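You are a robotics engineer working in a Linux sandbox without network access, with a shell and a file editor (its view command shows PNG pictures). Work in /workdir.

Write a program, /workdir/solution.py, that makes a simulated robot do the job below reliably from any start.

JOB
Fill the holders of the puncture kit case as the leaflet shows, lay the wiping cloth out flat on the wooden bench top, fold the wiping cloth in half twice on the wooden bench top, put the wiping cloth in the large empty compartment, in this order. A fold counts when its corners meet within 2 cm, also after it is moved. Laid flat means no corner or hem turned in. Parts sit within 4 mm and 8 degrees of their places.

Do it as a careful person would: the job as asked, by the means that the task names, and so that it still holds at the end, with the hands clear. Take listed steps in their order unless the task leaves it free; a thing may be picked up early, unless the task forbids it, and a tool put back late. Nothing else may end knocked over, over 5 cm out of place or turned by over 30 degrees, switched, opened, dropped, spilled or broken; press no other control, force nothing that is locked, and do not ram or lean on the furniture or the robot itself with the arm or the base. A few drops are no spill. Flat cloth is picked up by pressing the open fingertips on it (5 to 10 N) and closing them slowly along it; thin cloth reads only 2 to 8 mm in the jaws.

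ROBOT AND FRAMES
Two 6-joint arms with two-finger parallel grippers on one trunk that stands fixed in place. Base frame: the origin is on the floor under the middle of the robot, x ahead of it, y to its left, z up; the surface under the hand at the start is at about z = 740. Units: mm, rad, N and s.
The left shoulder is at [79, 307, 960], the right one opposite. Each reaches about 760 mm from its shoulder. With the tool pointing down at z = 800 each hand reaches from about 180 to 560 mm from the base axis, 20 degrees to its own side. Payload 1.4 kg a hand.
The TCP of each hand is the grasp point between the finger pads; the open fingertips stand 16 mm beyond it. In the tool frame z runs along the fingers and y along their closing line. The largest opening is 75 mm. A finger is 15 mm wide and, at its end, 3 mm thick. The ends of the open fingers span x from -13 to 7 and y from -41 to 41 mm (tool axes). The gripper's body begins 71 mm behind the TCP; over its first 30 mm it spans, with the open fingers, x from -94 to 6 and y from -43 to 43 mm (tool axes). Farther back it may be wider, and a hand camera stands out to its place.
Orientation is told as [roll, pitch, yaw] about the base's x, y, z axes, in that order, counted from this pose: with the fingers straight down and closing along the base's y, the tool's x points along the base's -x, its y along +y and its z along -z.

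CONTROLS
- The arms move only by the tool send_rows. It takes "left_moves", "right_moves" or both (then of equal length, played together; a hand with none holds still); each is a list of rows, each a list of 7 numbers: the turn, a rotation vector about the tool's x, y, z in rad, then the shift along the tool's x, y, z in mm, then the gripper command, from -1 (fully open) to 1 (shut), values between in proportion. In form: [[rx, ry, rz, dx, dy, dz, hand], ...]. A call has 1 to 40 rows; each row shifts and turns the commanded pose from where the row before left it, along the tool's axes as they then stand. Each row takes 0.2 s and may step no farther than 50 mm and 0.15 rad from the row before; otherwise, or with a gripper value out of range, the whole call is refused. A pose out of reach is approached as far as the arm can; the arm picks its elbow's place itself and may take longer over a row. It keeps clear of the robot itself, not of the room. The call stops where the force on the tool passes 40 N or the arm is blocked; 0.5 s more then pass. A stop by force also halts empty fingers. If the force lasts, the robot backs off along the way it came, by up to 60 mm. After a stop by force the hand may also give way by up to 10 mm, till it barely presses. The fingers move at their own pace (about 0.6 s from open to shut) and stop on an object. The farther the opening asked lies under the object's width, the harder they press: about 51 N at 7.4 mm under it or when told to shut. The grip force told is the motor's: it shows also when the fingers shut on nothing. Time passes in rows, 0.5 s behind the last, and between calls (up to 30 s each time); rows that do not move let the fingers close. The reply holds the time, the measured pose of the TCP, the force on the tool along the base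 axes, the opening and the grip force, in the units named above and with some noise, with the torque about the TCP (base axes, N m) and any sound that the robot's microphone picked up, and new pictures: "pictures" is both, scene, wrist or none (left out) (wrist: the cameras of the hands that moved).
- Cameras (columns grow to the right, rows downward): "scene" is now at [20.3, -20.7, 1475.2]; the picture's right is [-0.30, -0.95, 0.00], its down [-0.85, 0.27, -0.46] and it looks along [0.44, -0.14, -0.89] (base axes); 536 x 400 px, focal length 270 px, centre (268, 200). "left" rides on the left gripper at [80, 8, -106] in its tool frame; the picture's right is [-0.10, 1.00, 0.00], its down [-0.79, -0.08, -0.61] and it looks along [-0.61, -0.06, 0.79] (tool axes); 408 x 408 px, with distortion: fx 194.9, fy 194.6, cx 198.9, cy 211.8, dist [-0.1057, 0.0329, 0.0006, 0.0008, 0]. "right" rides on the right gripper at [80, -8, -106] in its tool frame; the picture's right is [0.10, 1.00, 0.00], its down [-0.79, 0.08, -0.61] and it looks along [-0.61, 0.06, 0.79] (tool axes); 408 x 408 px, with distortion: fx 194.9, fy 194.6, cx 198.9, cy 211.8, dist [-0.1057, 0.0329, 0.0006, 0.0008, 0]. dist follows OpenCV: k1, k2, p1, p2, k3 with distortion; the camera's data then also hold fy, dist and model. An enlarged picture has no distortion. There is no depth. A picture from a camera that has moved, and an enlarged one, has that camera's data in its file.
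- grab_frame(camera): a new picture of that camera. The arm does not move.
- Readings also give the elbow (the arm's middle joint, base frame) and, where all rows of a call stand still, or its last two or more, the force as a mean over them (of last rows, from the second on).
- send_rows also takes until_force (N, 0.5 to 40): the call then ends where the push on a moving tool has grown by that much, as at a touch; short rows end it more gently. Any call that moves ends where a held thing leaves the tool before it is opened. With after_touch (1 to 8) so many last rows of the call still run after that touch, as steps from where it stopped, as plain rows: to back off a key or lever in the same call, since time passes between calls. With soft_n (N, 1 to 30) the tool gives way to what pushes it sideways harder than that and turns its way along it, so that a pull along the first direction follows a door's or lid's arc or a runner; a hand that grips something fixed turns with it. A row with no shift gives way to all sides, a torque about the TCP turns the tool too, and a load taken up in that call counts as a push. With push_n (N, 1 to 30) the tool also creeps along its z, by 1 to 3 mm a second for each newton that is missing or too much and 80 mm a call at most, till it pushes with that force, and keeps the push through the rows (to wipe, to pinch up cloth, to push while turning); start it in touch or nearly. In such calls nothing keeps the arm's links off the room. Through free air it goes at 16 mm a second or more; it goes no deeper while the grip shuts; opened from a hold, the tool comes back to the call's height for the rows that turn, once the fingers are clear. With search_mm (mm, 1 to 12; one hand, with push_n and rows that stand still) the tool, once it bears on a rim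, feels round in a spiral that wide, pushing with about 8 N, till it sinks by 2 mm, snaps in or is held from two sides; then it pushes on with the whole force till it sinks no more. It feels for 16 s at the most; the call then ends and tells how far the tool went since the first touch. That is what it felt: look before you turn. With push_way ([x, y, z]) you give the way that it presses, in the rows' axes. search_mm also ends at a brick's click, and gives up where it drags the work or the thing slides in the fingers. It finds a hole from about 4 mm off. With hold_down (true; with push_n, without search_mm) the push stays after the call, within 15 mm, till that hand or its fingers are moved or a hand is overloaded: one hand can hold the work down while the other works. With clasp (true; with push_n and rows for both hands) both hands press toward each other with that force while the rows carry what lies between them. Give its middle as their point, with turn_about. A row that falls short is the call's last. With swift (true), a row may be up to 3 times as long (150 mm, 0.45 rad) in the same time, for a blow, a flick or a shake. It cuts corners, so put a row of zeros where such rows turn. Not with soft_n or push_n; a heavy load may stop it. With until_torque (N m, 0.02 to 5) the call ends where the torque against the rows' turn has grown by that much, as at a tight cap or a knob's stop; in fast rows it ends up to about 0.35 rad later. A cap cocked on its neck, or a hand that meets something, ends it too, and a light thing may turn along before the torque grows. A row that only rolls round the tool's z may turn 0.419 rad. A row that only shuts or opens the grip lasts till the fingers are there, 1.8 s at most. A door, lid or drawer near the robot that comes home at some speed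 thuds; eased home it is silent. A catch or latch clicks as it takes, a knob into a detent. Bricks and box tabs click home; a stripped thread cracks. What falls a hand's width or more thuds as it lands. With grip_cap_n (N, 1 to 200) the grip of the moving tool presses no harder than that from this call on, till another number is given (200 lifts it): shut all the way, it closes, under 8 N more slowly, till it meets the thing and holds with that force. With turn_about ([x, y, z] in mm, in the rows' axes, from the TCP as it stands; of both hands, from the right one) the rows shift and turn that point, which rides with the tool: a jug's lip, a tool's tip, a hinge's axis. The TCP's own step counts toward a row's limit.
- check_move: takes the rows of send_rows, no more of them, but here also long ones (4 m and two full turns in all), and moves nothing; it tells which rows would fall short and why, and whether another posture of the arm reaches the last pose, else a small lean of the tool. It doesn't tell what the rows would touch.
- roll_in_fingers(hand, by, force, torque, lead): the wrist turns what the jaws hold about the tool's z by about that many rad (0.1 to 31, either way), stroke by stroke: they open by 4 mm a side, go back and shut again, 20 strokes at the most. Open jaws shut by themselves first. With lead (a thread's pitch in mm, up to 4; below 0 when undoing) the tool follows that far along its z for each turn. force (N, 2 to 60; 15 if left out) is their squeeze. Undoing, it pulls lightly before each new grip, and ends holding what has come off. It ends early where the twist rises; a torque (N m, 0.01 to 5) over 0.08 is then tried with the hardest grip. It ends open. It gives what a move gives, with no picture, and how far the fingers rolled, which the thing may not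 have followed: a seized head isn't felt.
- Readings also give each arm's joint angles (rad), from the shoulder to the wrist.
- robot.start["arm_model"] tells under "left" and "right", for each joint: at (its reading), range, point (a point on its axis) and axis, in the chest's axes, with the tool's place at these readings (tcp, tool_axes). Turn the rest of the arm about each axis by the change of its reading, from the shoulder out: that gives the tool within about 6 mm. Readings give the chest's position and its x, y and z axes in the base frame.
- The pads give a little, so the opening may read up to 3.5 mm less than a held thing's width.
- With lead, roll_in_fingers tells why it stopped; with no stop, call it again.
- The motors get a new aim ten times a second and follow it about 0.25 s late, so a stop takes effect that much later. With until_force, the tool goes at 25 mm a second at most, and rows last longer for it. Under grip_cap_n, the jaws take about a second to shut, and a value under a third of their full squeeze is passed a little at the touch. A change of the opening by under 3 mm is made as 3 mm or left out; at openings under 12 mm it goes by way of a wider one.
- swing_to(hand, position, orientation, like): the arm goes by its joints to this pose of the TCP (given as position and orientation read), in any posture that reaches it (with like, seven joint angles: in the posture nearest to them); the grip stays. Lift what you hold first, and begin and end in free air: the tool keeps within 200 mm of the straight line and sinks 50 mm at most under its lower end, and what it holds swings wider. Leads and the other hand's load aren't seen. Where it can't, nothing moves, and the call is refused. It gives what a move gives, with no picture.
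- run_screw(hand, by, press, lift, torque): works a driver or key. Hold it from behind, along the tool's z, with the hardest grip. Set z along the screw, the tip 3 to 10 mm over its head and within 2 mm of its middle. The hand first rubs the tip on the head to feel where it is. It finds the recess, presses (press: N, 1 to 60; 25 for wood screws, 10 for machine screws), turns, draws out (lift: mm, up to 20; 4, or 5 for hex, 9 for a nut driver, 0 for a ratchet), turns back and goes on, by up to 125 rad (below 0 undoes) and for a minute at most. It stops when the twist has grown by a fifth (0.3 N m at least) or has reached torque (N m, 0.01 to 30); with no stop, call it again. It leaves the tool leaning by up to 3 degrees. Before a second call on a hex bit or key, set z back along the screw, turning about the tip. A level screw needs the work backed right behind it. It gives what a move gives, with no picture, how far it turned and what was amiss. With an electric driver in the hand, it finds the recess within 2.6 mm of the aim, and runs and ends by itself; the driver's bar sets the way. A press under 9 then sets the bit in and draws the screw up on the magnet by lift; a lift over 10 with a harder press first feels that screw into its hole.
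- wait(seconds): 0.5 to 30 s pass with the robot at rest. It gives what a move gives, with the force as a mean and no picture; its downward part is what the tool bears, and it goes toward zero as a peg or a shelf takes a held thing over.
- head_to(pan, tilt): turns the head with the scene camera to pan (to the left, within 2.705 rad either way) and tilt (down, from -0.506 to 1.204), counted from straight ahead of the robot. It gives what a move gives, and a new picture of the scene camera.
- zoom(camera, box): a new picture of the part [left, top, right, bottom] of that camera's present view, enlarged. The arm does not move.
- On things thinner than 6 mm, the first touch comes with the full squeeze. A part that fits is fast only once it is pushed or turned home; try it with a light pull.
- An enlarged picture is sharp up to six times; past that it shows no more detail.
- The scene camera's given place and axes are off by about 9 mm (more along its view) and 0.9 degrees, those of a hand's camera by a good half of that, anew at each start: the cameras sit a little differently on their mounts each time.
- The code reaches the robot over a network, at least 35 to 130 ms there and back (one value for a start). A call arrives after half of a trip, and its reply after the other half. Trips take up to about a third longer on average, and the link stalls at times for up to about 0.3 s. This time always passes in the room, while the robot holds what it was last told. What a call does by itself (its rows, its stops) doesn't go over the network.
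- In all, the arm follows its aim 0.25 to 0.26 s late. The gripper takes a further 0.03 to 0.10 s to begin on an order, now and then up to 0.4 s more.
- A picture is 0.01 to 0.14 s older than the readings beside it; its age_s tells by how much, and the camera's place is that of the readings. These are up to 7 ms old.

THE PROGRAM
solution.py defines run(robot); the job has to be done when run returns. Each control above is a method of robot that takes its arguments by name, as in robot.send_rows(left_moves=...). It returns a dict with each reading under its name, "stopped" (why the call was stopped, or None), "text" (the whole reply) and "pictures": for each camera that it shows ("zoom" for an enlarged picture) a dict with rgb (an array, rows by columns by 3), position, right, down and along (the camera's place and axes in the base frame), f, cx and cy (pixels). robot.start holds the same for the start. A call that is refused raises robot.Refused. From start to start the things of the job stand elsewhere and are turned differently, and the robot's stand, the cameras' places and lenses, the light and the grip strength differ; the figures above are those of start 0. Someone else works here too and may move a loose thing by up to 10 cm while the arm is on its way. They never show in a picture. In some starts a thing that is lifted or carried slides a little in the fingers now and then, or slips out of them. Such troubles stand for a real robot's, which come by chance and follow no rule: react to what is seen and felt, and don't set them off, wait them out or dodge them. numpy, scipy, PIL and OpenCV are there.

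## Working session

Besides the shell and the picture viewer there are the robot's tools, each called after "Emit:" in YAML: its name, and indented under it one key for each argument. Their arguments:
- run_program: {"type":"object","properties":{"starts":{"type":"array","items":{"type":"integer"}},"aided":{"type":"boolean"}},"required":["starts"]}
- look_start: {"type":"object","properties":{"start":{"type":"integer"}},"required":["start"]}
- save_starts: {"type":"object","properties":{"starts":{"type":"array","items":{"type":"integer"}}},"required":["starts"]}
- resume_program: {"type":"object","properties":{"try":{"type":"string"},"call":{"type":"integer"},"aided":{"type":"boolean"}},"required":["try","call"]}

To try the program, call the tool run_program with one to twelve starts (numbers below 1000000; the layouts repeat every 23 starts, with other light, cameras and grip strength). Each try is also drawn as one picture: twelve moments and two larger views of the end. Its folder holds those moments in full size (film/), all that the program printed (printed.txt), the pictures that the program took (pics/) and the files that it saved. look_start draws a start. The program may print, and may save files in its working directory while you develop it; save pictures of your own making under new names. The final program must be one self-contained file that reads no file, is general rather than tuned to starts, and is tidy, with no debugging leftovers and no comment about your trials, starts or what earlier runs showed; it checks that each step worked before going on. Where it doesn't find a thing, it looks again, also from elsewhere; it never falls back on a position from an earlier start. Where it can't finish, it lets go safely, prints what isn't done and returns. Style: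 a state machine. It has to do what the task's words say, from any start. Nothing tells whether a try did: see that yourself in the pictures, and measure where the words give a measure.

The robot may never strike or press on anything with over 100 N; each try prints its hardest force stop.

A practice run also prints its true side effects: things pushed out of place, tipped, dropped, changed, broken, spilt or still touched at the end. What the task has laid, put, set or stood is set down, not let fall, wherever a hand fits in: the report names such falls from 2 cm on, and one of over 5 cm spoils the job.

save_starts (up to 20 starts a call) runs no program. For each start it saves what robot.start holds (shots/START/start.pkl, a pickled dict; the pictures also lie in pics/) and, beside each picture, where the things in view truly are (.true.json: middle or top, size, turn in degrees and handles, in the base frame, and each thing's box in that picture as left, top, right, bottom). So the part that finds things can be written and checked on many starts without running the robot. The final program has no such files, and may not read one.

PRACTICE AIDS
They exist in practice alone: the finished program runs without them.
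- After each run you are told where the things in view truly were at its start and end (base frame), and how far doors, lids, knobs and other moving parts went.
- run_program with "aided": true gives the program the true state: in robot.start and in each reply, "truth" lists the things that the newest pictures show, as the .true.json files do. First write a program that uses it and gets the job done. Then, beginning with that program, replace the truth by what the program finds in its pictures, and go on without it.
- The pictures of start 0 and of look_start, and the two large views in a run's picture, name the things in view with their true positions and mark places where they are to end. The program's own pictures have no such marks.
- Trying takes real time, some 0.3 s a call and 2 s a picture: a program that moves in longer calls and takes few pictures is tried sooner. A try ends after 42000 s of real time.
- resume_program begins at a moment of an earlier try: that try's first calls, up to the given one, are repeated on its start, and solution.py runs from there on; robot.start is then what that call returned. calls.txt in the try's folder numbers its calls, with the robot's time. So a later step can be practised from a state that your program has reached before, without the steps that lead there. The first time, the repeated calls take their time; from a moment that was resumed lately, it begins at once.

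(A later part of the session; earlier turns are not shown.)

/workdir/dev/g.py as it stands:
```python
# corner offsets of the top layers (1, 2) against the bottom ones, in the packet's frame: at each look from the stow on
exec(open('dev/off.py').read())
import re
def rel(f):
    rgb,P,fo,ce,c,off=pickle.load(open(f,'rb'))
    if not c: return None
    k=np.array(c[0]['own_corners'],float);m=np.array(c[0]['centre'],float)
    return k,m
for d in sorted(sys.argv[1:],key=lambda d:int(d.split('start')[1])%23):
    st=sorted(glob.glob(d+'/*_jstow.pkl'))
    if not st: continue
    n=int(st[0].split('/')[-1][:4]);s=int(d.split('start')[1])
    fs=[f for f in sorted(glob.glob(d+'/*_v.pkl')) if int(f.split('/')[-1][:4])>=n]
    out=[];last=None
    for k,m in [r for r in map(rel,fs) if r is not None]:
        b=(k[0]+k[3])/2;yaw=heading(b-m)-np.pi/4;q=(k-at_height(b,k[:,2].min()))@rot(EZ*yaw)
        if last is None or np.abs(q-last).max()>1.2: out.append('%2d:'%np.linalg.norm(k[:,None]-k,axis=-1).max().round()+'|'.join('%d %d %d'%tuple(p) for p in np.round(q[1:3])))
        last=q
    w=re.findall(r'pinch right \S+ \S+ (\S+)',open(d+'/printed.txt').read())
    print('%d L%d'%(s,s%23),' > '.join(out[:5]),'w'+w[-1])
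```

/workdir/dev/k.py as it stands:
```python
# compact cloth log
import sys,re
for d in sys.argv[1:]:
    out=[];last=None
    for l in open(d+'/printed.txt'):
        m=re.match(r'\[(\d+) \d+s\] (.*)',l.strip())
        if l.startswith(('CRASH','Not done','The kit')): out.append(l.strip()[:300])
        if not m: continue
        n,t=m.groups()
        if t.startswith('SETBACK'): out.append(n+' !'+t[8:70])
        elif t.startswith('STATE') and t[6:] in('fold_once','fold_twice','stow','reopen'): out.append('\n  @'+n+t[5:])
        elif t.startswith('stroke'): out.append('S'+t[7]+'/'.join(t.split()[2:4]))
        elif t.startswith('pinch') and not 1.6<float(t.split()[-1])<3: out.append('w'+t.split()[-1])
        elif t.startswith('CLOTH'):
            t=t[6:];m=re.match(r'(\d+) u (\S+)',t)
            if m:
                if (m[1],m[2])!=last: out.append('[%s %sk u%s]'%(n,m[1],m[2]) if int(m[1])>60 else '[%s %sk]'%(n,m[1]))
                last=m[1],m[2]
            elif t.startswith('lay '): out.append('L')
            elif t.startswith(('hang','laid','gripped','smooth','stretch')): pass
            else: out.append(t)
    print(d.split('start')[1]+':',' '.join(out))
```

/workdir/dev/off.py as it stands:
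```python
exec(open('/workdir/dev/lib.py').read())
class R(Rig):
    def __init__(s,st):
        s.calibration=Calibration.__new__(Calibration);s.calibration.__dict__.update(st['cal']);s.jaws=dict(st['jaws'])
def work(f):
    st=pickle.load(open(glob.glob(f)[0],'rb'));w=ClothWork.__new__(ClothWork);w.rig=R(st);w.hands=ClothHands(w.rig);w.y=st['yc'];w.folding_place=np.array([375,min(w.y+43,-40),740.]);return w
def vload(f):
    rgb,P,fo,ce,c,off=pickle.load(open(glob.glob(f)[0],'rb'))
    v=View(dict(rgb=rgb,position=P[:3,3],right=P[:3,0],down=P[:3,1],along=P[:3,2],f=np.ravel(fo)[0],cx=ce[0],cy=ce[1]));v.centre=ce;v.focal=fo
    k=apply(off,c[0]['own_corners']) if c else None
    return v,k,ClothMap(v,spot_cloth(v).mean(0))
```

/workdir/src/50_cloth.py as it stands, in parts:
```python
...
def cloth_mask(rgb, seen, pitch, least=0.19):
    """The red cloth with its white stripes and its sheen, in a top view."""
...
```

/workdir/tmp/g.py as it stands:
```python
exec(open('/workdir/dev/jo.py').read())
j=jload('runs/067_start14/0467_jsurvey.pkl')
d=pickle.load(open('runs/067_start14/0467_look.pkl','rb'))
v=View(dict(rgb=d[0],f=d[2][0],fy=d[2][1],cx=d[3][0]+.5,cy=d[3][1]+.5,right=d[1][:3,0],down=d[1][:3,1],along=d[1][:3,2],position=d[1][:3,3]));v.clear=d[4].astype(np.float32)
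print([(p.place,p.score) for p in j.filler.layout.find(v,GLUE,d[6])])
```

Emit:
run_program:
  starts: [115,139,140,120,145,124,126,129,133,134]
  aided: true

```text
start 115: the program ran to its end; ended at 246 s after 182 calls; force stops 0; side effects: none; picture: runs/112_start115/film.png
truly, at the start (base frame, mm): puncture kit case middle [422.0, -237.0, 751.0], turned -80.0 degrees; tyre lever middle [430.0, 115.0, 754.0], turned -154.0 degrees; tyre lever middle [375.0, 1.0, 755.0], turned -99.0 degrees; gas cartridge middle [381.0, 44.0, 760.0], turned -99.0 degrees; gas cartridge middle [368.0, -45.0, 760.0], turned -99.0 degrees; patch tin middle [240.0, -18.0, 760.0], turned -99.0 degrees; spoke key middle [251.0, 51.0, 757.0], turned -99.0 degrees; glue bottle middle [305.0, 110.0, 775.0], turned -87.0 degrees; wiping cloth middle [620.0, 58.0, 755.0], its own corners [[685.0, 81.0, 741.0], [686.0, 8.0, 741.0], [523.0, 1.0, 743.0], [595.0, 186.0, 741.0]], 31% lying open; large empty compartment top [516.0, -221.0, 744.0], turned -80.0 degrees; torch middle [439.0, 594.0, 970.0], turned 1.0 degrees; puncture parts board middle [319.0, 31.0, 746.0], turned -99.0 degrees
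truly, at the end (base frame, mm): puncture kit case middle [405.0, -651.0, 751.0], turned -80.0 degrees; tyre lever middle [430.0, 115.0, 754.0], turned -154.0 degrees; tyre lever middle [375.0, 1.0, 755.0], turned -99.0 degrees; gas cartridge middle [381.0, 44.0, 760.0], turned -99.0 degrees; gas cartridge middle [368.0, -45.0, 760.0], turned -99.0 degrees; patch tin middle [240.0, -18.0, 760.0], turned -99.0 degrees; spoke key middle [251.0, 51.0, 757.0], turned -99.0 degrees; glue bottle middle [305.0, 110.0, 775.0], turned -87.0 degrees; wiping cloth middle [497.0, -645.0, 748.0], its own corners [[545.0, -567.0, 747.0], [544.0, -567.0, 753.0], [549.0, -568.0, 754.0], [546.0, -568.0, 745.0]], 26% lying open; wooden bench top top [590.0, -400.0, 740.0], turned -90.0 degrees; large empty compartment top [499.0, -635.0, 744.0], turned -80.0 degrees

start 139: the program ran to its end; ended at 282 s after 225 calls; force stops 0; side effects: none; picture: runs/112_start139/film.png
truly, at the start (base frame, mm): puncture kit case middle [389.0, -122.0, 751.0], turned 118.0 degrees; tyre lever middle [337.0, 268.0, 755.0], turned -74.0 degrees; tyre lever middle [330.0, 153.0, 755.0], turned -90.0 degrees; gas cartridge middle [330.0, 197.0, 760.0], turned -90.0 degrees; gas cartridge middle [330.0, 107.0, 760.0], turned -90.0 degrees; patch tin middle [200.0, 114.0, 760.0], turned -90.0 degrees; spoke key middle [200.0, 184.0, 757.0], turned -90.0 degrees; glue bottle middle [225.0, 242.0, 775.0], turned -52.0 degrees; wiping cloth middle [610.0, 237.0, 761.0], its own corners [[646.0, 266.0, 741.0], [678.0, 196.0, 741.0], [530.0, 184.0, 741.0], [574.0, 355.0, 741.0]], 32% lying open; wooden bench top top [540.0, -250.0, 740.0], turned -90.0 degrees; large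 empty compartment top [304.0, -167.0, 744.0], turned 118.0 degrees; puncture parts board middle [270.0, 175.0, 746.0], turned -90.0 degrees
truly, at the end (base frame, mm): puncture kit case middle [413.0, -550.0, 751.0], turned 121.0 degrees; tyre lever middle [330.0, 153.0, 755.0], turned -90.0 degrees; gas cartridge middle [330.0, 197.0, 760.0], turned -90.0 degrees; gas cartridge middle [330.0, 107.0, 760.0], turned -90.0 degrees; patch tin middle [200.0, 114.0, 760.0], turned -90.0 degrees; wiping cloth middle [316.0, -605.0, 748.0], its own corners [[325.0, -515.0, 747.0], [318.0, -518.0, 757.0], [327.0, -516.0, 760.0], [326.0, -516.0, 745.0]], 26% lying open; wooden bench top top [540.0, -250.0, 740.0], turned -90.0 degrees; large empty compartment top [330.0, -600.0, 744.0], turned 121.0 degrees; puncture parts board middle [270.0, 175.0, 746.0], turned -90.0 degrees

start 140: the program ran to its end; ended at 302 s after 244 calls; force stops 0; side effects: none; picture: runs/112_start140/film.png
truly, at the start (base frame, mm): puncture kit case middle [339.0, -52.0, 751.0], turned -91.0 degrees; tyre lever middle [395.0, 105.0, 755.0], turned -90.0 degrees; tyre lever middle [330.0, 153.0, 755.0], turned -90.0 degrees; gas cartridge middle [330.0, 197.0, 760.0], turned -90.0 degrees; gas cartridge middle [284.0, 100.0, 760.0], turned -61.0 degrees; patch tin middle [349.0, 258.0, 760.0], turned -45.0 degrees; spoke key middle [248.0, 238.0, 757.0], turned 10.0 degrees; glue bottle middle [182.0, 129.0, 775.0], turned -170.0 degrees; wiping cloth middle [555.0, 296.0, 757.0], its own corners [[578.0, 324.0, 744.0], [626.0, 273.0, 741.0], [494.0, 244.0, 741.0], [462.0, 387.0, 739.0]], 27% lying open; wooden bench top top [540.0, -250.0, 740.0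], turned -90.0 degrees; large empty compartment top [435.0, -54.0, 744.0], turned -91.0 degrees; puncture parts board middle [270.0, 175.0, 746.0], turned -90.0 degrees
truly, at the end (base frame, mm): puncture kit case middle [392.0, -474.0, 751.0], turned -91.0 degrees; tyre lever middle [395.0, 105.0, 755.0], turned -90.0 degrees; tyre lever middle [330.0, 153.0, 755.0], turned -90.0 degrees; gas cartridge middle [330.0, 197.0, 760.0], turned -90.0 degrees; gas cartridge middle [284.0, 100.0, 760.0], turned -61.0 degrees; patch tin middle [349.0, 258.0, 760.0], turned -45.0 degrees; spoke key middle [248.0, 238.0, 757.0], turned 10.0 degrees; glue bottle middle [182.0, 129.0, 775.0], turned -170.0 degrees; wiping cloth middle [463.0, -468.0, 750.0], its own corners [[498.0, -389.0, 747.0], [498.0, -386.0, 757.0], [510.0, -390.0, 757.0], [497.0, -389.0, 745.0]], 26% lying open; wooden bench top top [540.0, -250.0, 740.0], turned -90.0 degrees; large empty compartment top [488.0, -475.0, 744.0], turned -91.0 degrees; puncture parts board middle [270.0, 175.0, 746.0], turned -90.0 degrees

start 120: the program ran to its end; ended at 273 s after 200 calls; force stops 0; side effects: none; picture: runs/112_start120/film.png
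truly, at the start (base frame, mm): puncture kit case middle [438.0, -147.0, 751.0], turned -87.0 degrees; tyre lever middle [327.0, 201.0, 755.0], turned -78.0 degrees; tyre lever middle [369.0, 103.0, 755.0], turned -94.0 degrees; gas cartridge middle [371.0, 147.0, 760.0], turned -94.0 degrees; gas cartridge middle [366.0, 57.0, 760.0], turned -94.0 degrees; patch tin middle [254.0, 51.0, 760.0], turned -81.0 degrees; spoke key middle [264.0, 117.0, 757.0], turned 52.0 degrees; glue bottle middle [227.0, 219.0, 775.0], turned 13.0 degrees; wiping cloth middle [609.0, 244.0, 756.0], its own corners [[634.0, 284.0, 741.0], [673.0, 223.0, 741.0], [537.0, 170.0, 741.0], [514.0, 338.0, 734.0]], 28% lying open; wooden bench top top [590.0, -300.0, 740.0], turned -90.0 degrees; large empty compartment top [533.0, -142.0, 744.0], turned -87.0 degrees; puncture parts board middle [310.0, 129.0, 746.0], turned -94.0 degrees
truly, at the end (base frame, mm): puncture kit case middle [404.0, -527.0, 751.0], turned -87.0 degrees; tyre lever middle [327.0, 201.0, 755.0], turned -78.0 degrees; tyre lever middle [369.0, 103.0, 755.0], turned -94.0 degrees; gas cartridge middle [371.0, 147.0, 760.0], turned -94.0 degrees; gas cartridge middle [366.0, 57.0, 760.0], turned -94.0 degrees; patch tin middle [254.0, 51.0, 760.0], turned -81.0 degrees; spoke key middle [264.0, 117.0, 757.0], turned 52.0 degrees; glue bottle middle [227.0, 219.0, 775.0], turned 13.0 degrees; wiping cloth middle [490.0, -525.0, 748.0], its own corners [[540.0, -449.0, 747.0], [536.0, -445.0, 754.0], [539.0, -447.0, 755.0], [541.0, -451.0, 745.0]], 26% lying open; wooden bench top top [590.0, -300.0, 740.0], turned -90.0 degrees; large empty compartment top [500.0, -522.0, 744.0], turned -87.0 degrees; puncture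 parts board middle [310.0, 129.0, 746.0], turned -94.0 degrees

start 145: the program ran to its end; ended at 261 s after 198 calls; force stops 0; side effects: none; picture: runs/112_start145/film.png
truly, at the start (base frame, mm): puncture kit case middle [450.0, -86.0, 751.0], turned -94.0 degrees; tyre lever middle [369.0, 239.0, 755.0], turned -90.0 degrees; tyre lever middle [370.0, 149.0, 755.0], turned -90.0 degrees; gas cartridge middle [370.0, 193.0, 760.0], turned -90.0 degrees; gas cartridge middle [370.0, 103.0, 760.0], turned -90.0 degrees; patch tin middle [240.0, 110.0, 760.0], turned -90.0 degrees; spoke key middle [240.0, 180.0, 757.0], turned -90.0 degrees; glue bottle middle [265.0, 233.0, 775.0], turned 167.0 degrees; wiping cloth middle [622.0, 235.0, 752.0], its own corners [[654.0, 244.0, 743.0], [671.0, 186.0, 741.0], [503.0, 199.0, 743.0], [598.0, 364.0, 742.0]], 33% lying open; wooden bench top top [590.0, -250.0, 740.0], turned -90.0 degrees; large empty compartment top [546.0, -92.0, 744.0], turned -94.0 degrees; puncture parts board middle [310.0, 171.0, 746.0], turned -90.0 degrees
truly, at the end (base frame, mm): puncture kit case middle [390.0, -485.0, 751.0], turned -93.0 degrees; tyre lever middle [369.0, 239.0, 755.0], turned -90.0 degrees; tyre lever middle [370.0, 149.0, 755.0], turned -90.0 degrees; gas cartridge middle [370.0, 193.0, 760.0], turned -90.0 degrees; gas cartridge middle [370.0, 103.0, 760.0], turned -90.0 degrees; patch tin middle [240.0, 110.0, 760.0], turned -90.0 degrees; spoke key middle [240.0, 180.0, 757.0], turned -90.0 degrees; glue bottle middle [265.0, 233.0, 775.0], turned 167.0 degrees; wiping cloth middle [479.0, -493.0, 749.0], its own corners [[530.0, -417.0, 747.0], [537.0, -421.0, 752.0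], [539.0, -423.0, 752.0], [535.0, -423.0, 745.0]], 25% lying open; wooden bench top top [590.0, -250.0, 740.0], turned -90.0 degrees; large empty compartment top [486.0, -490.0, 744.0], turned -93.0 degrees; puncture parts board middle [310.0, 171.0, 746.0], turned -90.0 degrees

start 124: the program ran to its end; ended at 246 s after 180 calls; force stops 0; side effects: none; picture: runs/112_start124/film.png
truly, at the start (base frame, mm): puncture kit case middle [404.0, -262.0, 751.0], turned -75.0 degrees; tyre lever middle [338.0, 110.0, 755.0], turned -113.0 degrees; tyre lever middle [380.0, 3.0, 755.0], turned -90.0 degrees; gas cartridge middle [520.0, 53.0, 751.0], turned -37.0 degrees; gas cartridge middle [355.0, -43.0, 760.0], turned 90.0 degrees; patch tin middle [266.0, -28.0, 760.0], turned -91.0 degrees; spoke key middle [451.0, -41.0, 755.0], turned -16.0 degrees; glue bottle middle [238.0, 167.0, 753.0], turned 0.0 degrees; wiping cloth middle [643.0, 116.0, 757.0], its own corners [[665.0, 154.0, 741.0], [726.0, 106.0, 741.0], [583.0, 24.0, 742.0], [556.0, 221.0, 741.0]], 31% lying open; large empty compartment top [497.0, -237.0, 744.0], turned -75.0 degrees; torch middle [439.0, 594.0, 970.0], turned 1.0 degrees; puncture parts board middle [320.0, 25.0, 746.0], turned -90.0 degrees
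truly, at the end (base frame, mm): puncture kit case middle [396.0, -676.0, 751.0], turned -73.0 degrees; tyre lever middle [338.0, 110.0, 755.0], turned -113.0 degrees; tyre lever middle [380.0, 3.0, 755.0], turned -90.0 degrees; gas cartridge middle [473.0, 87.0, 751.0], turned -36.0 degrees; gas cartridge middle [355.0, -43.0, 760.0], turned 90.0 degrees; patch tin middle [266.0, -28.0, 760.0], turned -91.0 degrees; spoke key middle [451.0, -41.0, 755.0], turned -16.0 degrees; glue bottle middle [238.0, 167.0, 753.0], turned 0.0 degrees; wiping cloth middle [488.0, -663.0, 751.0], its own corners [[527.0, -583.0, 747.0], [526.0, -577.0, 749.0], [529.0, -580.0, 750.0], [526.0, -586.0, 745.0]], 24% lying open; wooden bench top top [590.0, -400.0, 740.0], turned -90.0 degrees; large empty compartment top [488.0, -647.0, 744.0], turned -73.0 degrees

start 126: the program ran to its end; ended at 341 s after 281 calls; force stops 0; side effects: none; picture: runs/112_start126/film.png
truly, at the start (base frame, mm): puncture kit case middle [453.0, -28.0, 751.0], turned -99.0 degrees; tyre lever middle [367.0, 325.0, 754.0], turned -34.0 degrees; tyre lever middle [385.0, 202.0, 755.0], turned -93.0 degrees; gas cartridge middle [387.0, 245.0, 760.0], turned -93.0 degrees; gas cartridge middle [383.0, 155.0, 760.0], turned -93.0 degrees; patch tin middle [268.0, 177.0, 760.0], turned 42.0 degrees; spoke key middle [289.0, 240.0, 757.0], turned 93.0 degrees; glue bottle middle [291.0, 293.0, 775.0], turned -9.0 degrees; wiping cloth middle [601.0, 311.0, 757.0], its own corners [[632.0, 347.0, 745.0], [666.0, 295.0, 741.0], [518.0, 282.0, 741.0], [532.0, 416.0, 741.0]], 28% lying open; wooden bench top top [590.0, -200.0, 740.0], turned -90.0 degrees; large empty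 compartment top [547.0, -44.0, 744.0], turned -99.0 degrees; puncture parts board middle [326.0, 226.0, 746.0], turned -93.0 degrees
truly, at the end (base frame, mm): puncture kit case middle [411.0, -434.0, 751.0], turned -98.0 degrees; tyre lever middle [367.0, 325.0, 754.0], turned -34.0 degrees; tyre lever middle [385.0, 202.0, 755.0], turned -93.0 degrees; gas cartridge middle [387.0, 245.0, 760.0], turned -93.0 degrees; gas cartridge middle [383.0, 155.0, 760.0], turned -93.0 degrees; patch tin middle [268.0, 177.0, 760.0], turned 42.0 degrees; spoke key middle [289.0, 240.0, 757.0], turned 93.0 degrees; glue bottle middle [291.0, 293.0, 775.0], turned -9.0 degrees; wiping cloth middle [484.0, -437.0, 750.0], its own corners [[538.0, -362.0, 747.0], [529.0, -361.0, 757.0], [535.0, -381.0, 762.0], [539.0, -365.0, 745.0]], 26% lying open; wooden bench top top [590.0, -200.0, 740.0], turned -90.0 degrees; large empty compartment top [505.0, -448.0, 744.0], turned -98.0 degrees; puncture parts board middle [326.0, 226.0, 746.0], turned -93.0 degrees

start 129: the program ran to its end; ended at 300 s after 235 calls; force stops 0; side effects: none; picture: runs/112_start129/film.png
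truly, at the start (base frame, mm): puncture kit case middle [474.0, -106.0, 751.0], turned -79.0 degrees; tyre lever middle [464.0, 243.0, 755.0], turned -94.0 degrees; tyre lever middle [458.0, 154.0, 755.0], turned -94.0 degrees; gas cartridge middle [427.0, 200.0, 760.0], turned 79.0 degrees; gas cartridge middle [455.0, 108.0, 760.0], turned -94.0 degrees; patch tin middle [362.0, 126.0, 760.0], turned 83.0 degrees; spoke key middle [330.0, 193.0, 757.0], turned -94.0 degrees; glue bottle middle [318.0, 270.0, 775.0], turned 12.0 degrees; wiping cloth middle [653.0, 198.0, 759.0], its own corners [[687.0, 237.0, 744.0], [715.0, 177.0, 741.0], [569.0, 144.0, 741.0], [565.0, 292.0, 741.0]], 27% lying open; large empty compartment top [568.0, -87.0, 744.0], turned -79.0 degrees; torch middle [489.0, 744.0, 970.0], turned 1.0 degrees; puncture parts board middle [399.0, 179.0, 746.0], turned -94.0 degrees
truly, at the end (base frame, mm): puncture kit case middle [401.0, -499.0, 751.0], turned -78.0 degrees; tyre lever middle [464.0, 243.0, 755.0], turned -94.0 degrees; tyre lever middle [458.0, 154.0, 755.0], turned -94.0 degrees; gas cartridge middle [427.0, 200.0, 760.0], turned 79.0 degrees; gas cartridge middle [455.0, 108.0, 760.0], turned -94.0 degrees; patch tin middle [362.0, 126.0, 760.0], turned 83.0 degrees; spoke key middle [330.0, 193.0, 757.0], turned -94.0 degrees; glue bottle middle [318.0, 270.0, 775.0], turned 12.0 degrees; wiping cloth middle [479.0, -479.0, 749.0], its own corners [[516.0, -398.0, 747.0], [510.0, -408.0, 756.0], [518.0, -396.0, 761.0], [517.0, -400.0, 745.0]], 26% lying open; wooden bench top top [640.0, -250.0, 740.0], turned -90.0 degrees; large empty compartment top [495.0, -478.0, 744.0], turned -78.0 degrees; puncture parts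 board middle [399.0, 179.0, 746.0], turned -94.0 degrees

start 133: the program ran to its end; ended at 349 s after 257 calls; force stops 0; side effects: none; picture: runs/112_start133/film.png
truly, at the start (base frame, mm): puncture kit case middle [446.0, -235.0, 751.0], turned 96.0 degrees; tyre lever middle [417.0, 121.0, 751.0], turned -80.0 degrees; tyre lever middle [401.0, -4.0, 755.0], turned -90.0 degrees; gas cartridge middle [401.0, 40.0, 760.0], turned -90.0 degrees; gas cartridge middle [416.0, -50.0, 760.0], turned -89.0 degrees; patch tin middle [280.0, -66.0, 760.0], turned 153.0 degrees; spoke key middle [314.0, 18.0, 757.0], turned -87.0 degrees; glue bottle middle [291.0, 154.0, 753.0], turned 1.0 degrees; wiping cloth middle [609.0, 126.0, 755.0], its own corners [[681.0, 136.0, 741.0], [662.0, 65.0, 741.0], [499.0, 109.0, 743.0], [626.0, 236.0, 727.0]], 30% lying open; large empty compartment top [350.0, -246.0, 744.0], turned 96.0 degrees; torch middle [439.0, 594.0, 970.0], turned 1.0 degrees; puncture parts board middle [341.0, 18.0, 746.0], turned -90.0 degrees
truly, at the end (base frame, mm): puncture kit case middle [419.0, -657.0, 751.0], turned 99.0 degrees; tyre lever middle [417.0, 121.0, 751.0], turned -80.0 degrees; tyre lever middle [401.0, -4.0, 755.0], turned -90.0 degrees; gas cartridge middle [401.0, 40.0, 760.0], turned -90.0 degrees; gas cartridge middle [416.0, -50.0, 760.0], turned -89.0 degrees; patch tin middle [280.0, -66.0, 760.0], turned 153.0 degrees; spoke key middle [314.0, 18.0, 757.0], turned -87.0 degrees; glue bottle middle [291.0, 154.0, 753.0], turned 1.0 degrees; wiping cloth middle [320.0, -681.0, 748.0], its own corners [[368.0, -605.0, 747.0], [364.0, -600.0, 754.0], [366.0, -601.0, 755.0], [369.0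, -606.0, 745.0]], 26% lying open; wooden bench top top [590.0, -400.0, 740.0], turned -90.0 degrees; large empty compartment top [325.0, -673.0, 744.0], turned 99.0 degrees

start 134: the program ran to its end; ended at 261 s after 187 calls; force stops 0; side effects: none; picture: runs/112_start134/film.png
truly, at the start (base frame, mm): puncture kit case middle [405.0, -140.0, 751.0], turned -102.0 degrees; tyre lever middle [398.0, 186.0, 755.0], turned -89.0 degrees; tyre lever middle [399.0, 96.0, 755.0], turned -89.0 degrees; gas cartridge middle [398.0, 139.0, 760.0], turned -89.0 degrees; gas cartridge middle [399.0, 49.0, 760.0], turned -89.0 degrees; patch tin middle [279.0, 52.0, 760.0], turned 15.0 degrees; spoke key middle [268.0, 125.0, 757.0], turned -89.0 degrees; glue bottle middle [298.0, 195.0, 775.0], turned -83.0 degrees; wiping cloth middle [598.0, 155.0, 759.0], its own corners [[633.0, 175.0, 741.0], [656.0, 104.0, 741.0], [521.0, 88.0, 744.0], [564.0, 282.0, 741.0]], 30% lying open; wooden bench top top [590.0, -300.0, 740.0], turned -90.0 degrees; large empty compartment top [499.0, -160.0, 744.0], turned -102.0 degrees; puncture parts board middle [339.0, 117.0, 746.0], turned -89.0 degrees
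truly, at the end (base frame, mm): puncture kit case middle [404.0, -556.0, 751.0], turned -102.0 degrees; tyre lever middle [398.0, 186.0, 755.0], turned -89.0 degrees; tyre lever middle [399.0, 96.0, 755.0], turned -89.0 degrees; gas cartridge middle [398.0, 139.0, 760.0], turned -89.0 degrees; gas cartridge middle [399.0, 49.0, 760.0], turned -89.0 degrees; patch tin middle [279.0, 52.0, 760.0], turned 15.0 degrees; spoke key middle [268.0, 125.0, 757.0], turned -89.0 degrees; glue bottle middle [298.0, 195.0, 775.0], turned -83.0 degrees; wiping cloth middle [495.0, -576.0, 748.0], its own corners [[561.0, -513.0, 748.0], [557.0, -516.0, 757.0], [564.0, -517.0, 760.0], [561.0, -515.0, 745.0]], 25% lying open; wooden bench top top [590.0, -300.0, 740.0], turned -90.0 degrees; large empty compartment top [498.0, -576.0, 744.0], turned -102.0 degrees; puncture parts board middle [339.0, 117.0, 746.0], turned -89.0 degrees
```

```bash
cd /workdir && python3 dev/g.py runs/112_start* ; python3 dev/k.py runs/112_start{126,129,133,140}; ls runs/112_start126 | tail -40 | tr '\n' ' '; cat dev/mont.py; grep -n "def trace_views\|def tc\|def trace_wide" -A8 dev/debug.py | head -50
```

```text
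115 L0 11:-1 0 6|7 -1 8 >  9:-1 1 8|3 -1 9 w4.7
139 L1 18:-8 12 9|1 10 13 > 15:-8 4 12|0 0 15 w4.6
140 L2 18:-3 11 10|5 9 13 > 16:2 2 12|9 -4 13 > 17:2 3 12|11 -4 12 > 18:2 3 12|11 -5 12 w5.5
120 L5 16:-1 6 8|4 8 11 > 12:-3 6 9|-1 3 10 w3.2
145 L7 14:7 1 6|11 3 8 > 12:4 -2 7|6 -4 7 w3.8
124 L9 10:2 7 3|6 4 4 > 10:2 7 4|4 3 5 w4.1
126 L11 15:-4 7 11|3 4 14 > 19:-9 3 12|-5 -8 17 > 21:-9 3 12|-4 -13 17 > 24:-9 3 12|-6 -16 17 w2.9
129 L14 18:-9 1 10|5 9 14 > 17:-9 -6 11|2 2 16 w3.9
133 L18 14:-1 7 7|2 9 9 > 12:-3 6 9|-1 5 10 w3.1
134 L19 18:-7 1 12|7 5 15 > 15:-4 -2 12|3 -3 15 w5.4
126: [58 23k] Sl8/9 [72 44k] Sr6/6 [86 55k] Sb2/2 [106 72k u2.2] Sb2/2 [126 72k u1.7] Sr2/2 [140 73k u1.4] 
  @140 fold_once [143 73k u1.7] [173 36k] pairs -1 -4 -4|-1 -2 -3 sides 131 275 142 268 
  @173 fold_twice pairs -1 -4 -4|-1 -2 -3 held 11 17 down gap 14 -1 -2 2|-3 5 11|4 1 14|0 -5 1 [191 20k] gap 15 -1 -1 2|-3 5 12|4 1 15|0 -4 1 sides 145 139 146 145 
  @191 stow gap 15 -1 -1 2|-3 5 12|4 1 15|0 -4 1 [212 18k] gap 19 3 3 7|-6 4 17|0 -7 22|4 1 5 sides 140 143 130 132 in 103 -1 21 0 Sr2/2 gap 21 3 4 7|-6 5 17|0 -10 22|4 2 5 sides 143 136 129 140 in 104 0 21 0 Sr2/2 [239 18k] gap 23 3 5 7|-6 6 17|0 -13 22|4 3 5 sides 143 138 129 143 in 102 0 19 0 Sr2/2 gap 23 3 5 7|-6 6 17|0 -13 22|4 2 5 sides 144 137 129 144 in 102 0 19 0 Sr2/2 [264 19k] gap 24 3 5 7|-6 6 17|0 -14 22|4 2 5 sides 144 139 128 143 in 101 0 18 0 Sr2/2 [276 18k] gap 24 3 5 7|-6 6 17|0 -14 22|4 2 5 sides 143 139 128 143 in 101 0 19 0 [280 18k] gap 24 3 5 7|-6 6 17|0 -14 22|4 2 5
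129: [58 21k] Sl5/9 [72 40k] Sr9/9 [86 46k] Sr6/6 [100 58k] Sb2/2 [123 73k u1.6] Sb2/2 [147 74k u1.3] Sr2/2 [161 74k u1.0] 
  @161 fold_once [164 74k u1.1] [193 37k] pairs 3 -11 -2|-2 -2 -3 sides 130 275 144 273 
  @193 fold_twice [196 37k] pairs 3 -11 -2|-2 -2 -3 held 4 16 down gap 19 0 0 3|-8 -1 11|6 6 15|2 -6 1 [211 20k] gap 18 1 0 3|-8 -1 11|6 6 15|1 -5 1 sides 145 137 146 143 
  @211 stow gap 18 1 0 3|-8 -1 11|6 6 15|1 -5 1 w3.9 [230 18k] gap 16 1 3 7|-5 -8 16|3 5 21|2 1 5 sides 134 123 138 146 in 94 -14 5 2 [234 19k] gap 16 1 3 7|-5 -8 16|3 5 21|2 1 5
133: [59 22k] Sr9/9 [74 39k] Sr6/6 [89 50k] Sb2/2 [110 60k] Sb2/2 [131 60k] Sr2/2 [146 59k] Sb2/2 [170 60k] Sr2/2 [184 73k u1.0] 
  @184 fold_once [187 73k u1.1] [215 37k] pairs -1 -5 -1|0 -3 -4 sides 135 280 140 268 
  @215 fold_twice pairs -1 -5 -1|0 -3 -4 held 7 12 down gap 13 -1 -3 3|-1 4 8|2 4 10|0 -6 1 [233 19k] gap 13 -1 -3 3|-1 3 8|2 5 10|0 -5 1 sides 143 135 141 135 
  @233 stow gap 13 -1 -3 3|-1 3 8|2 5 10|0 -5 1 w3.1 [252 19k] gap 11 1 -2 7|-3 3 14|-1 2 15|2 -3 5 sides 135 134 138 134 in 83 5 8 2 [256 1k] gap 11 1 -2 7|-3 3 14|-1 2 15|2 -3 5
140: [58 21k] Sl8/9 [72 52k] Sr9/9 [86 56k] Sr6/6 [100 58k] Sb2/2 [120 74k u1.3] Sl2/2 [134 75k u1.2] 
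  @134 fold_once [137 75k u1.4] [165 37k] pairs -1 -5 -3|-4 -4 -2 sides 132 273 144 274 
  @165 fold_twice pairs -1 -5 -3|-4 -4 -2 held 0 16 down gap 18 0 -2 2|-2 7 11|4 4 14|-1 -8 1 [183 20k] gap 18 0 -2 2|-3 7 11|5 3 14|-1 -7 1 sides 147 140 145 143 
  @183 stow gap 18 0 -2 2|-3 7 11|5 3 14|-1 -7 1 w5.5 [203 18k] gap 16 -3 0 6|-2 2 17|7 -1 18|-3 -1 5 sides 146 138 126 142 in 101 -19 7 0 Sr2/2 gap 16 -3 -1 7|-2 2 17|8 -1 17|-4 -1 5 sides 147 137 127 142 in 100 -18 7 0 Sr2/2 [227 19k] gap 16 -3 -1 7|-2 2 17|8 -1 17|-4 -1 5 sides 148 138 126 142 in 100 -18 7 0 Sr2/2 gap 17 -3 0 7|-3 3 17|9 -2 17|-4 0 5 sides 147 137 128 142 in 99 -18 6 0 gap 17 -3 0 7|-3 3 17|9 -2 17|-4 0 5
0194_v.pkl 0202_hand.jpg 0209_hand.jpg 0210_jsettle.pkl 0212_top.jpg 0212_v.pkl 0222_hand.jpg 0224_hand.jpg 0225_jsettle.pkl 0227_top.jpg 0227_v.pkl 0234_hand.jpg 0236_hand.jpg 0237_jsettle.pkl 0239_top.jpg 0239_v.pkl 0247_hand.jpg 0249_hand.jpg 0250_jsettle.pkl 0252_top.jpg 0252_v.pkl 0259_hand.jpg 0261_hand.jpg 0262_jsettle.pkl 0264_top.jpg 0264_v.pkl 0271_hand.jpg 0273_hand.jpg 0274_jsettle.pkl 0276_jrestore.pkl 0276_top.jpg 0276_v.pkl 0280_top.jpg 0280_v.pkl calls.txt film film.png pics printed.txt solution.py import sys,cv2,numpy as np,glob
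# mont.py size cols crop files...
size,cols=int(sys.argv[1]),int(sys.argv[2]);crop=eval(sys.argv[3]);ims=[]
for f in sys.argv[4:]:
    im=cv2.imread(f)
    if crop: im=im[crop[1]:crop[3],crop[0]:crop[2]]
    im=cv2.resize(im,(size,size),interpolation=cv2.INTER_CUBIC)
    t=f.split('start')[-1].replace('/pics','')[:-4]
    cv2.putText(im,t,(3,14),0,0.45,(0,0,0),3);cv2.putText(im,t,(3,14),0,0.45,(0,255,255),1);ims.append(im)
while len(ims)%cols: ims.append(0*ims[0])
cv2.imwrite('tmp/m.png',np.vstack([np.hstack(ims[i:i+cols]) for i in range(0,len(ims),cols)]))
99:def tc(rig,tag,cam='right'):
100-    if _tc() is None: return
101-    rig.robot.grab_frame(camera=cam);trace('CLOTH',tag,gaps(_tc()))
102-def gaps(k):
103-    D=np.linalg.norm(k[:,None]-k,axis=2)
104-    if D.max()<150: return 'gap %d '%D.max()+'|'.join('%d %d %d'%tuple(p) for p in np.round(k-[*k.mean(0)[:2],740]))
105-    o=np.argsort(k[:,1]);return 'pairs '+'|'.join('%d %d %d'%tuple(np.round(np.diff(p,axis=0)[0])) for p in (k[np.sort(o[:2])],k[np.sort(o[2:])]))
106:def trace_wide(rig,h):
107-    if V.get('pics'): snap('hand',rig.look(h).rgb)
108:def trace_views(rig,tag,h='right'):
109-    if _tc() is None: return
110-    v=rig.look(h);t=apply(rig.at(h),TIPS);s=rig.zoom_on(t+[50,-60,0],130)
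111-    dump(tag,([(w.rgb.astype(np.uint8),w.pose,w.focal,w.centre,w.dist,w.clear>0) for w in (v,s)],_tc(),rig.at(h)))
112-    trace('CLOTH',tag,gaps(_tc()))
113-def trace_swing(w,cloth,start):
114-    rig=w.rig
115-    if _tc() is None: return
116-    trace('CLOTH held %d %d'%tuple((start-cloth.box[0])[:2]))
```

```bash
cd /workdir && python3 dev/mont.py 330 5 None $(for d in runs/112_start*; do n=$(ls $d/*_jsettle.pkl | head -1 | xargs basename | cut -c1-4); ls $d/*_top.jpg | awk -F/ -v n=$n 'substr($NF,1,4)>n' | head -1; done)
```

```text
(no output)
```

View /workdir/tmp/m.png

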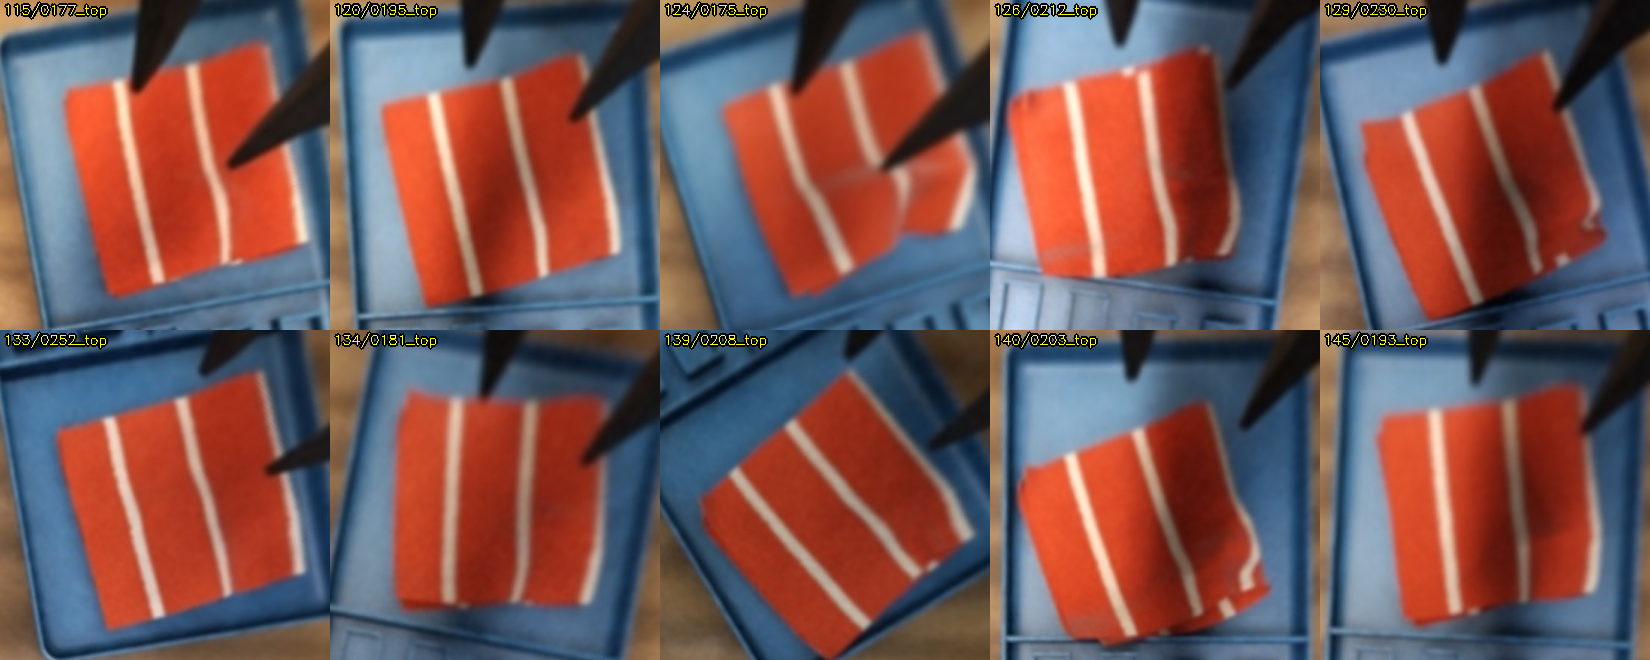

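```bash
cd /workdir && sed -n 1,75p src/50_cloth.py && grep -n "def trace_cloth" -A16 dev/debug.py && grep -n "COMPARTMENT" src/*.py | head -3; ls runs/112_start126/pics | tail -22 | head -8
```

```text
# ----------------------------------------------------------------------------- the cloth

CLOTH_SIDE = 276.0
# The right, far, left and near side after one fold and after two, and how far they may be off.
FOLDED_SIDES = (((134, 276, 140, 276), (16, 16, 11, 18)), ((145, 134, 145, 134), (14, 14, 14, 14)))


def cloth_mask(rgb, seen, pitch, least=0.19):
    """The red cloth with its white stripes and its sheen, in a top view."""
    redness, warmth = hues(rgb)
    red = morph((redness > least + 0.8 * np.maximum(warmth, 0.1)) & seen, cv2.MORPH_OPEN, 1)
    if not red.any():
        return red
    red &= rgb[..., 0] > 0.3 * np.median(rgb[red, 0])
    sheen = (redness > 0.08 + 1.1 * np.abs(warmth)) & (rgb[..., 0] > 0.8 * np.median(rgb[red, 0]))
    glare = (redness > 0.06 + 0.9 * np.abs(warmth)) & (rgb[..., 0] > 240)
    red |= seen & (sheen & morph(red, cv2.MORPH_DILATE, 16 / pitch) | morph(glare, cv2.MORPH_OPEN, 2))
    return ndimage.binary_fill_holes(morph(red, cv2.MORPH_CLOSE, 9 / pitch))


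def spot_cloth(view):
    """The points of the bench that the cloth covers in a wide view, or None."""
    pitch = 4.0
    grid = level_grid((500, -100), 720, pitch, BENCH_Z)
    pixels = view.project(grid)
    seen = view.shows(pixels) & (np.abs(grid[..., 0] - 500) < 400)
    mask = morph(cloth_mask(sample(view.rgb, pixels), seen, pitch, 0.09), cv2.MORPH_CLOSE, 16 / pitch)
    mask = largest(morph(mask, cv2.MORPH_OPEN, 24 / pitch))
    return grid[mask] if mask.sum() * pitch ** 2 > 6000 else None


class Hem:
    """The stretch of the cloth's outline from one corner to another, anticlockwise."""

    def __init__(self, cloth, first, last):
        count = len(cloth.outline)
        self.points = cloth.outline[(first + np.arange((last - first) % count + 1)) % count]
        self.ends = self.points[[0, -1]]
        self.middle = self.ends.mean(0)
        self.length = np.linalg.norm(self.ends[1] - self.ends[0])
        self.along = unit(self.ends[1] - self.ends[0])
        self.outward = np.cross(self.along, EZ)
        self.sag = np.abs((self.points - self.middle) @ self.outward).max()
        self.corners, self.turns, self.cloth = (first, last), cloth.turns[[first, last]], cloth

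    @cached_property
    def flaws(self):
        """About zero for a whole, straight hem between sharp corners."""
        return (abs(self.length - CLOTH_SIDE + 4) / 30 + self.sag / 20 + 6 * self.slant
                + np.maximum(1.35 - self.turns, 0).sum() * 1.5)

    @property
    def slant(self):
        """How far the stripes beside it are from running along or across it, as they do at a true hem."""
        points, grain = self.cloth.grain
        beside = (points - self.middle) @ self.outward > -55
        return abs(np.angle(grain[beside].sum() * np.exp(-4j * heading(self.along)))) / 4

    @property
    def line(self):
        """The straight line through its middle stretch, as (a, b, c) with a x + b y + c = 0."""
        parts = np.array_split(self.points, 8)
        first, last = (at_height(np.concatenate(part).mean(0), 1) for part in (parts[1:4], parts[4:7]))
        return np.cross(first, last)

    def end_for(self, hand):
        """The corner on a hand's side, and how far the hem is askew there."""
        sense = 1 if self.along[1] * SIDE[hand] < 0 else -1
        points = self.points[::sense][:46]
        return points[0], wrap(heading(sense * (points[-1] - points[len(points) // 6])) - heading(self.along))


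class ClothMap:
40:def trace_cloth(m):
41-    k=_tc();c=thing('wiping cloth')
42-    trace('CLOTH',m.area//1000,'u',round(m.unevenness,1),'' if k is None else '%.2f top %d '%(c[0]['lies_open'],c[0]['top_z']-740)+('|'.join('%d %d %d'%tuple(p) for p in k-[0,0,740]) if m.area>66000 else ''))
43-    if V.get('fold') and k is not None and m.area<60000: trace('CLOTH',gaps(k))
44-    snap('top',m.rgb[::-1,::-1][110:-110,110:-110])
45-    v=m.view;dump('v',(v.rgb.astype(np.uint8),v.pose,v.focal,v.centre,c,_DBG.get('off')))
46-def trace_map(m,p):
47-    im=m.rgb.copy();q=(p-m.grid[0,0]).astype(int);cv2.circle(im,(int(q[1]),int(q[0])),3,(0,255,0),1);snap('map',im[::-1,::-1])
48-def trace_hand(rig,h,T=None):
49-    if V.get('mid') and rig.jaws[h]>35 and T is not None:
50-        v=rig.look(h);k=_tc();t=apply(rig.at(h),TIPS);dump('press',(v.rgb.astype(np.uint8),v.pose,v.focal,v.centre,k,t));trace('CLOTH',h[0]+'(%d %d %d)'%tuple(np.round(t-apply(T,TIPS))))
51-    if V.get('pics'): snap('hand',rig.zoom(h,[120,140,280,300]).rgb)
52-def trace_hang(rig):
53-    if _tc() is None: return
54-    rig.robot.grab_frame(camera='right')
55-    if V.get('pics'):
56-        for h in HANDS:
src/30_case.py:6:CASE_FLOOR, CASE_HEIGHT, COMPARTMENT_HALF = 4.0, 22.0, 96.0
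src/30_case.py:7:DIVIDER_X, SLOT_X, RING_X, COMPARTMENT_X = -2.0, -66.3, -158.1, 95.5
src/87_clothwork.py:252:        end = apply(case, [COMPARTMENT_X, 0, CASE_FLOOR]) + level(diagonal) * (np.linalg.norm(held - middle) + V.get("E", 6))
287_zoom.json
287_zoom.png
289_zoom.json
289_zoom.png
292_right.json
292_right.png
296_right.json
296_right.png
```

```bash
cd /workdir && sed -n 75,100p src/50_cloth.py && cat > tmp/t.py <<'E'
exec(open('dev/off.py').read())
ims=[]
for f in ['runs/112_start126/0212_top.jpg','runs/112_start140/0203_top.jpg']:
    im=cv2.imread(f);rgb=im[...,::-1].astype(float);m=cloth_mask(rgb,np.ones(rgb.shape[:2],bool),1.0)
    print(im.shape)
    c,_=cv2.findContours(m.astype(np.uint8),cv2.RETR_LIST,cv2.CHAIN_APPROX_NONE);cv2.drawContours(im,c,-1,(0,255,0),1);ims.append(cv2.resize(im,(408,408)))
import json
fs=sorted(glob.glob('runs/112_start126/pics/*_right.png'));print(fs[-16:])
ims.append(cv2.imread(fs[-2]))
cv2.imwrite('tmp/m.png',np.hstack(ims))
E
python3 tmp/t.py; grep -n "sight\|CLOTH in" runs/112_start126/printed.txt | tail -16 | cut -c1-150
```

```text
class ClothMap:
    """The cloth as seen from above, on a grid of millimetres."""

    def __init__(self, view, centre, half=300, z=BENCH_Z + 2):
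        self.view = view
        self.grid = level_grid(np.round(centre[:2]), half, 1.0, z)
        pixels = view.project(self.grid)
        self.seen = view.shows(pixels)
        self.rgb = sample(view.smooth, pixels)
        self.red = cloth_mask(self.rgb, self.seen, 1.0)
        self.mask = largest(self.red)
        self.points = self.grid[self.mask]
        self.area = len(self.points)

    @cached_property
    def outline(self):
        """Points a millimetre apart, anticlockwise."""
        cells = cv2.findContours(self.mask.astype(np.uint8), cv2.RETR_EXTERNAL, cv2.CHAIN_APPROX_NONE)[0][0][:, 0]
        ring = ndimage.gaussian_filter1d(self.grid[cells[:, 1], cells[:, 0]], 1.5, axis=0, mode="wrap")
        run = np.r_[0, np.cumsum(np.linalg.norm(np.diff(ring, axis=0), axis=1))]
        return np.stack([np.interp(np.arange(run[-1]), run, ring[:, k]) for k in range(3)], 1)

    @cached_property
    def turns(self):
        ahead = np.roll(self.outline, -22, axis=0) - self.outline
        return wrap(heading(ahead.T) - heading(np.roll(ahead, 22, axis=0).T))
(221, 221, 3)
(221, 221, 3)
['runs/112_start126/pics/187_right.png', 'runs/112_start126/pics/202_right.png', 'runs/112_start126/pics/203_right.png', 'runs/112_start126/pics/205_right.png', 'runs/112_start126/pics/221_right.png', 'runs/112_start126/pics/237_right.png', 'runs/112_start126/pics/241_right.png', 'runs/112_start126/pics/253_right.png', 'runs/112_start126/pics/258_right.png', 'runs/112_start126/pics/266_right.png', 'runs/112_start126/pics/270_right.png', 'runs/112_start126/pics/280_right.png', 'runs/112_start126/pics/284_right.png', 'runs/112_start126/pics/292_right.png', 'runs/112_start126/pics/296_right.png', 'runs/112_start126/pics/305_right.png']
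38:[38 43s] sight right 0.99 5.95 [ 0.09  0.36 -0.5  -0.44  1.04 -1.43]
43:[40 46s] sight scene 1.0 0.08 [ 0.04  0.01 -0.01 -0.14 -0.01  0.  ]
80:[47 61s] sight right 0.99 14.96 [-0.44 -0.06 -0.04 -1.52  0.7  -3.91]
88:[54 74s] sight right 0.99 5.89 [-0.19  0.06 -0.01 -0.22  0.32  2.6 ]
276:[212 280s] sight right 0.89 68.46 [-0.03 -0.13  0.52 15.41  7.08  1.19]
280:[212 280s] CLOTH in 103 -1 21 0
300:[227 294s] sight right 0.89 69.49 [-0.03 -0.13  0.37 15.58  7.13  1.56]
304:[227 294s] CLOTH in 104 0 21 0
317:[239 304s] sight right 0.9 66.79 [-0.02 -0.13  0.22 15.67  5.57  2.05]
321:[239 304s] CLOTH in 102 0 19 0
336:[252 316s] sight right 0.89 71.29 [-0.03 -0.14  0.26 16.36  5.71  1.78]
340:[252 316s] CLOTH in 102 0 19 0
353:[264 326s] sight right 0.89 68.58 [-0.02 -0.14  0.2  16.2   5.13  1.8 ]
357:[264 326s] CLOTH in 101 0 18 0
370:[276 337s] sight right 0.89 61.58 [-0.02 -0.11  0.14 15.11  5.74  1.32]
374:[276 337s] CLOTH in 101 0 19 0
```

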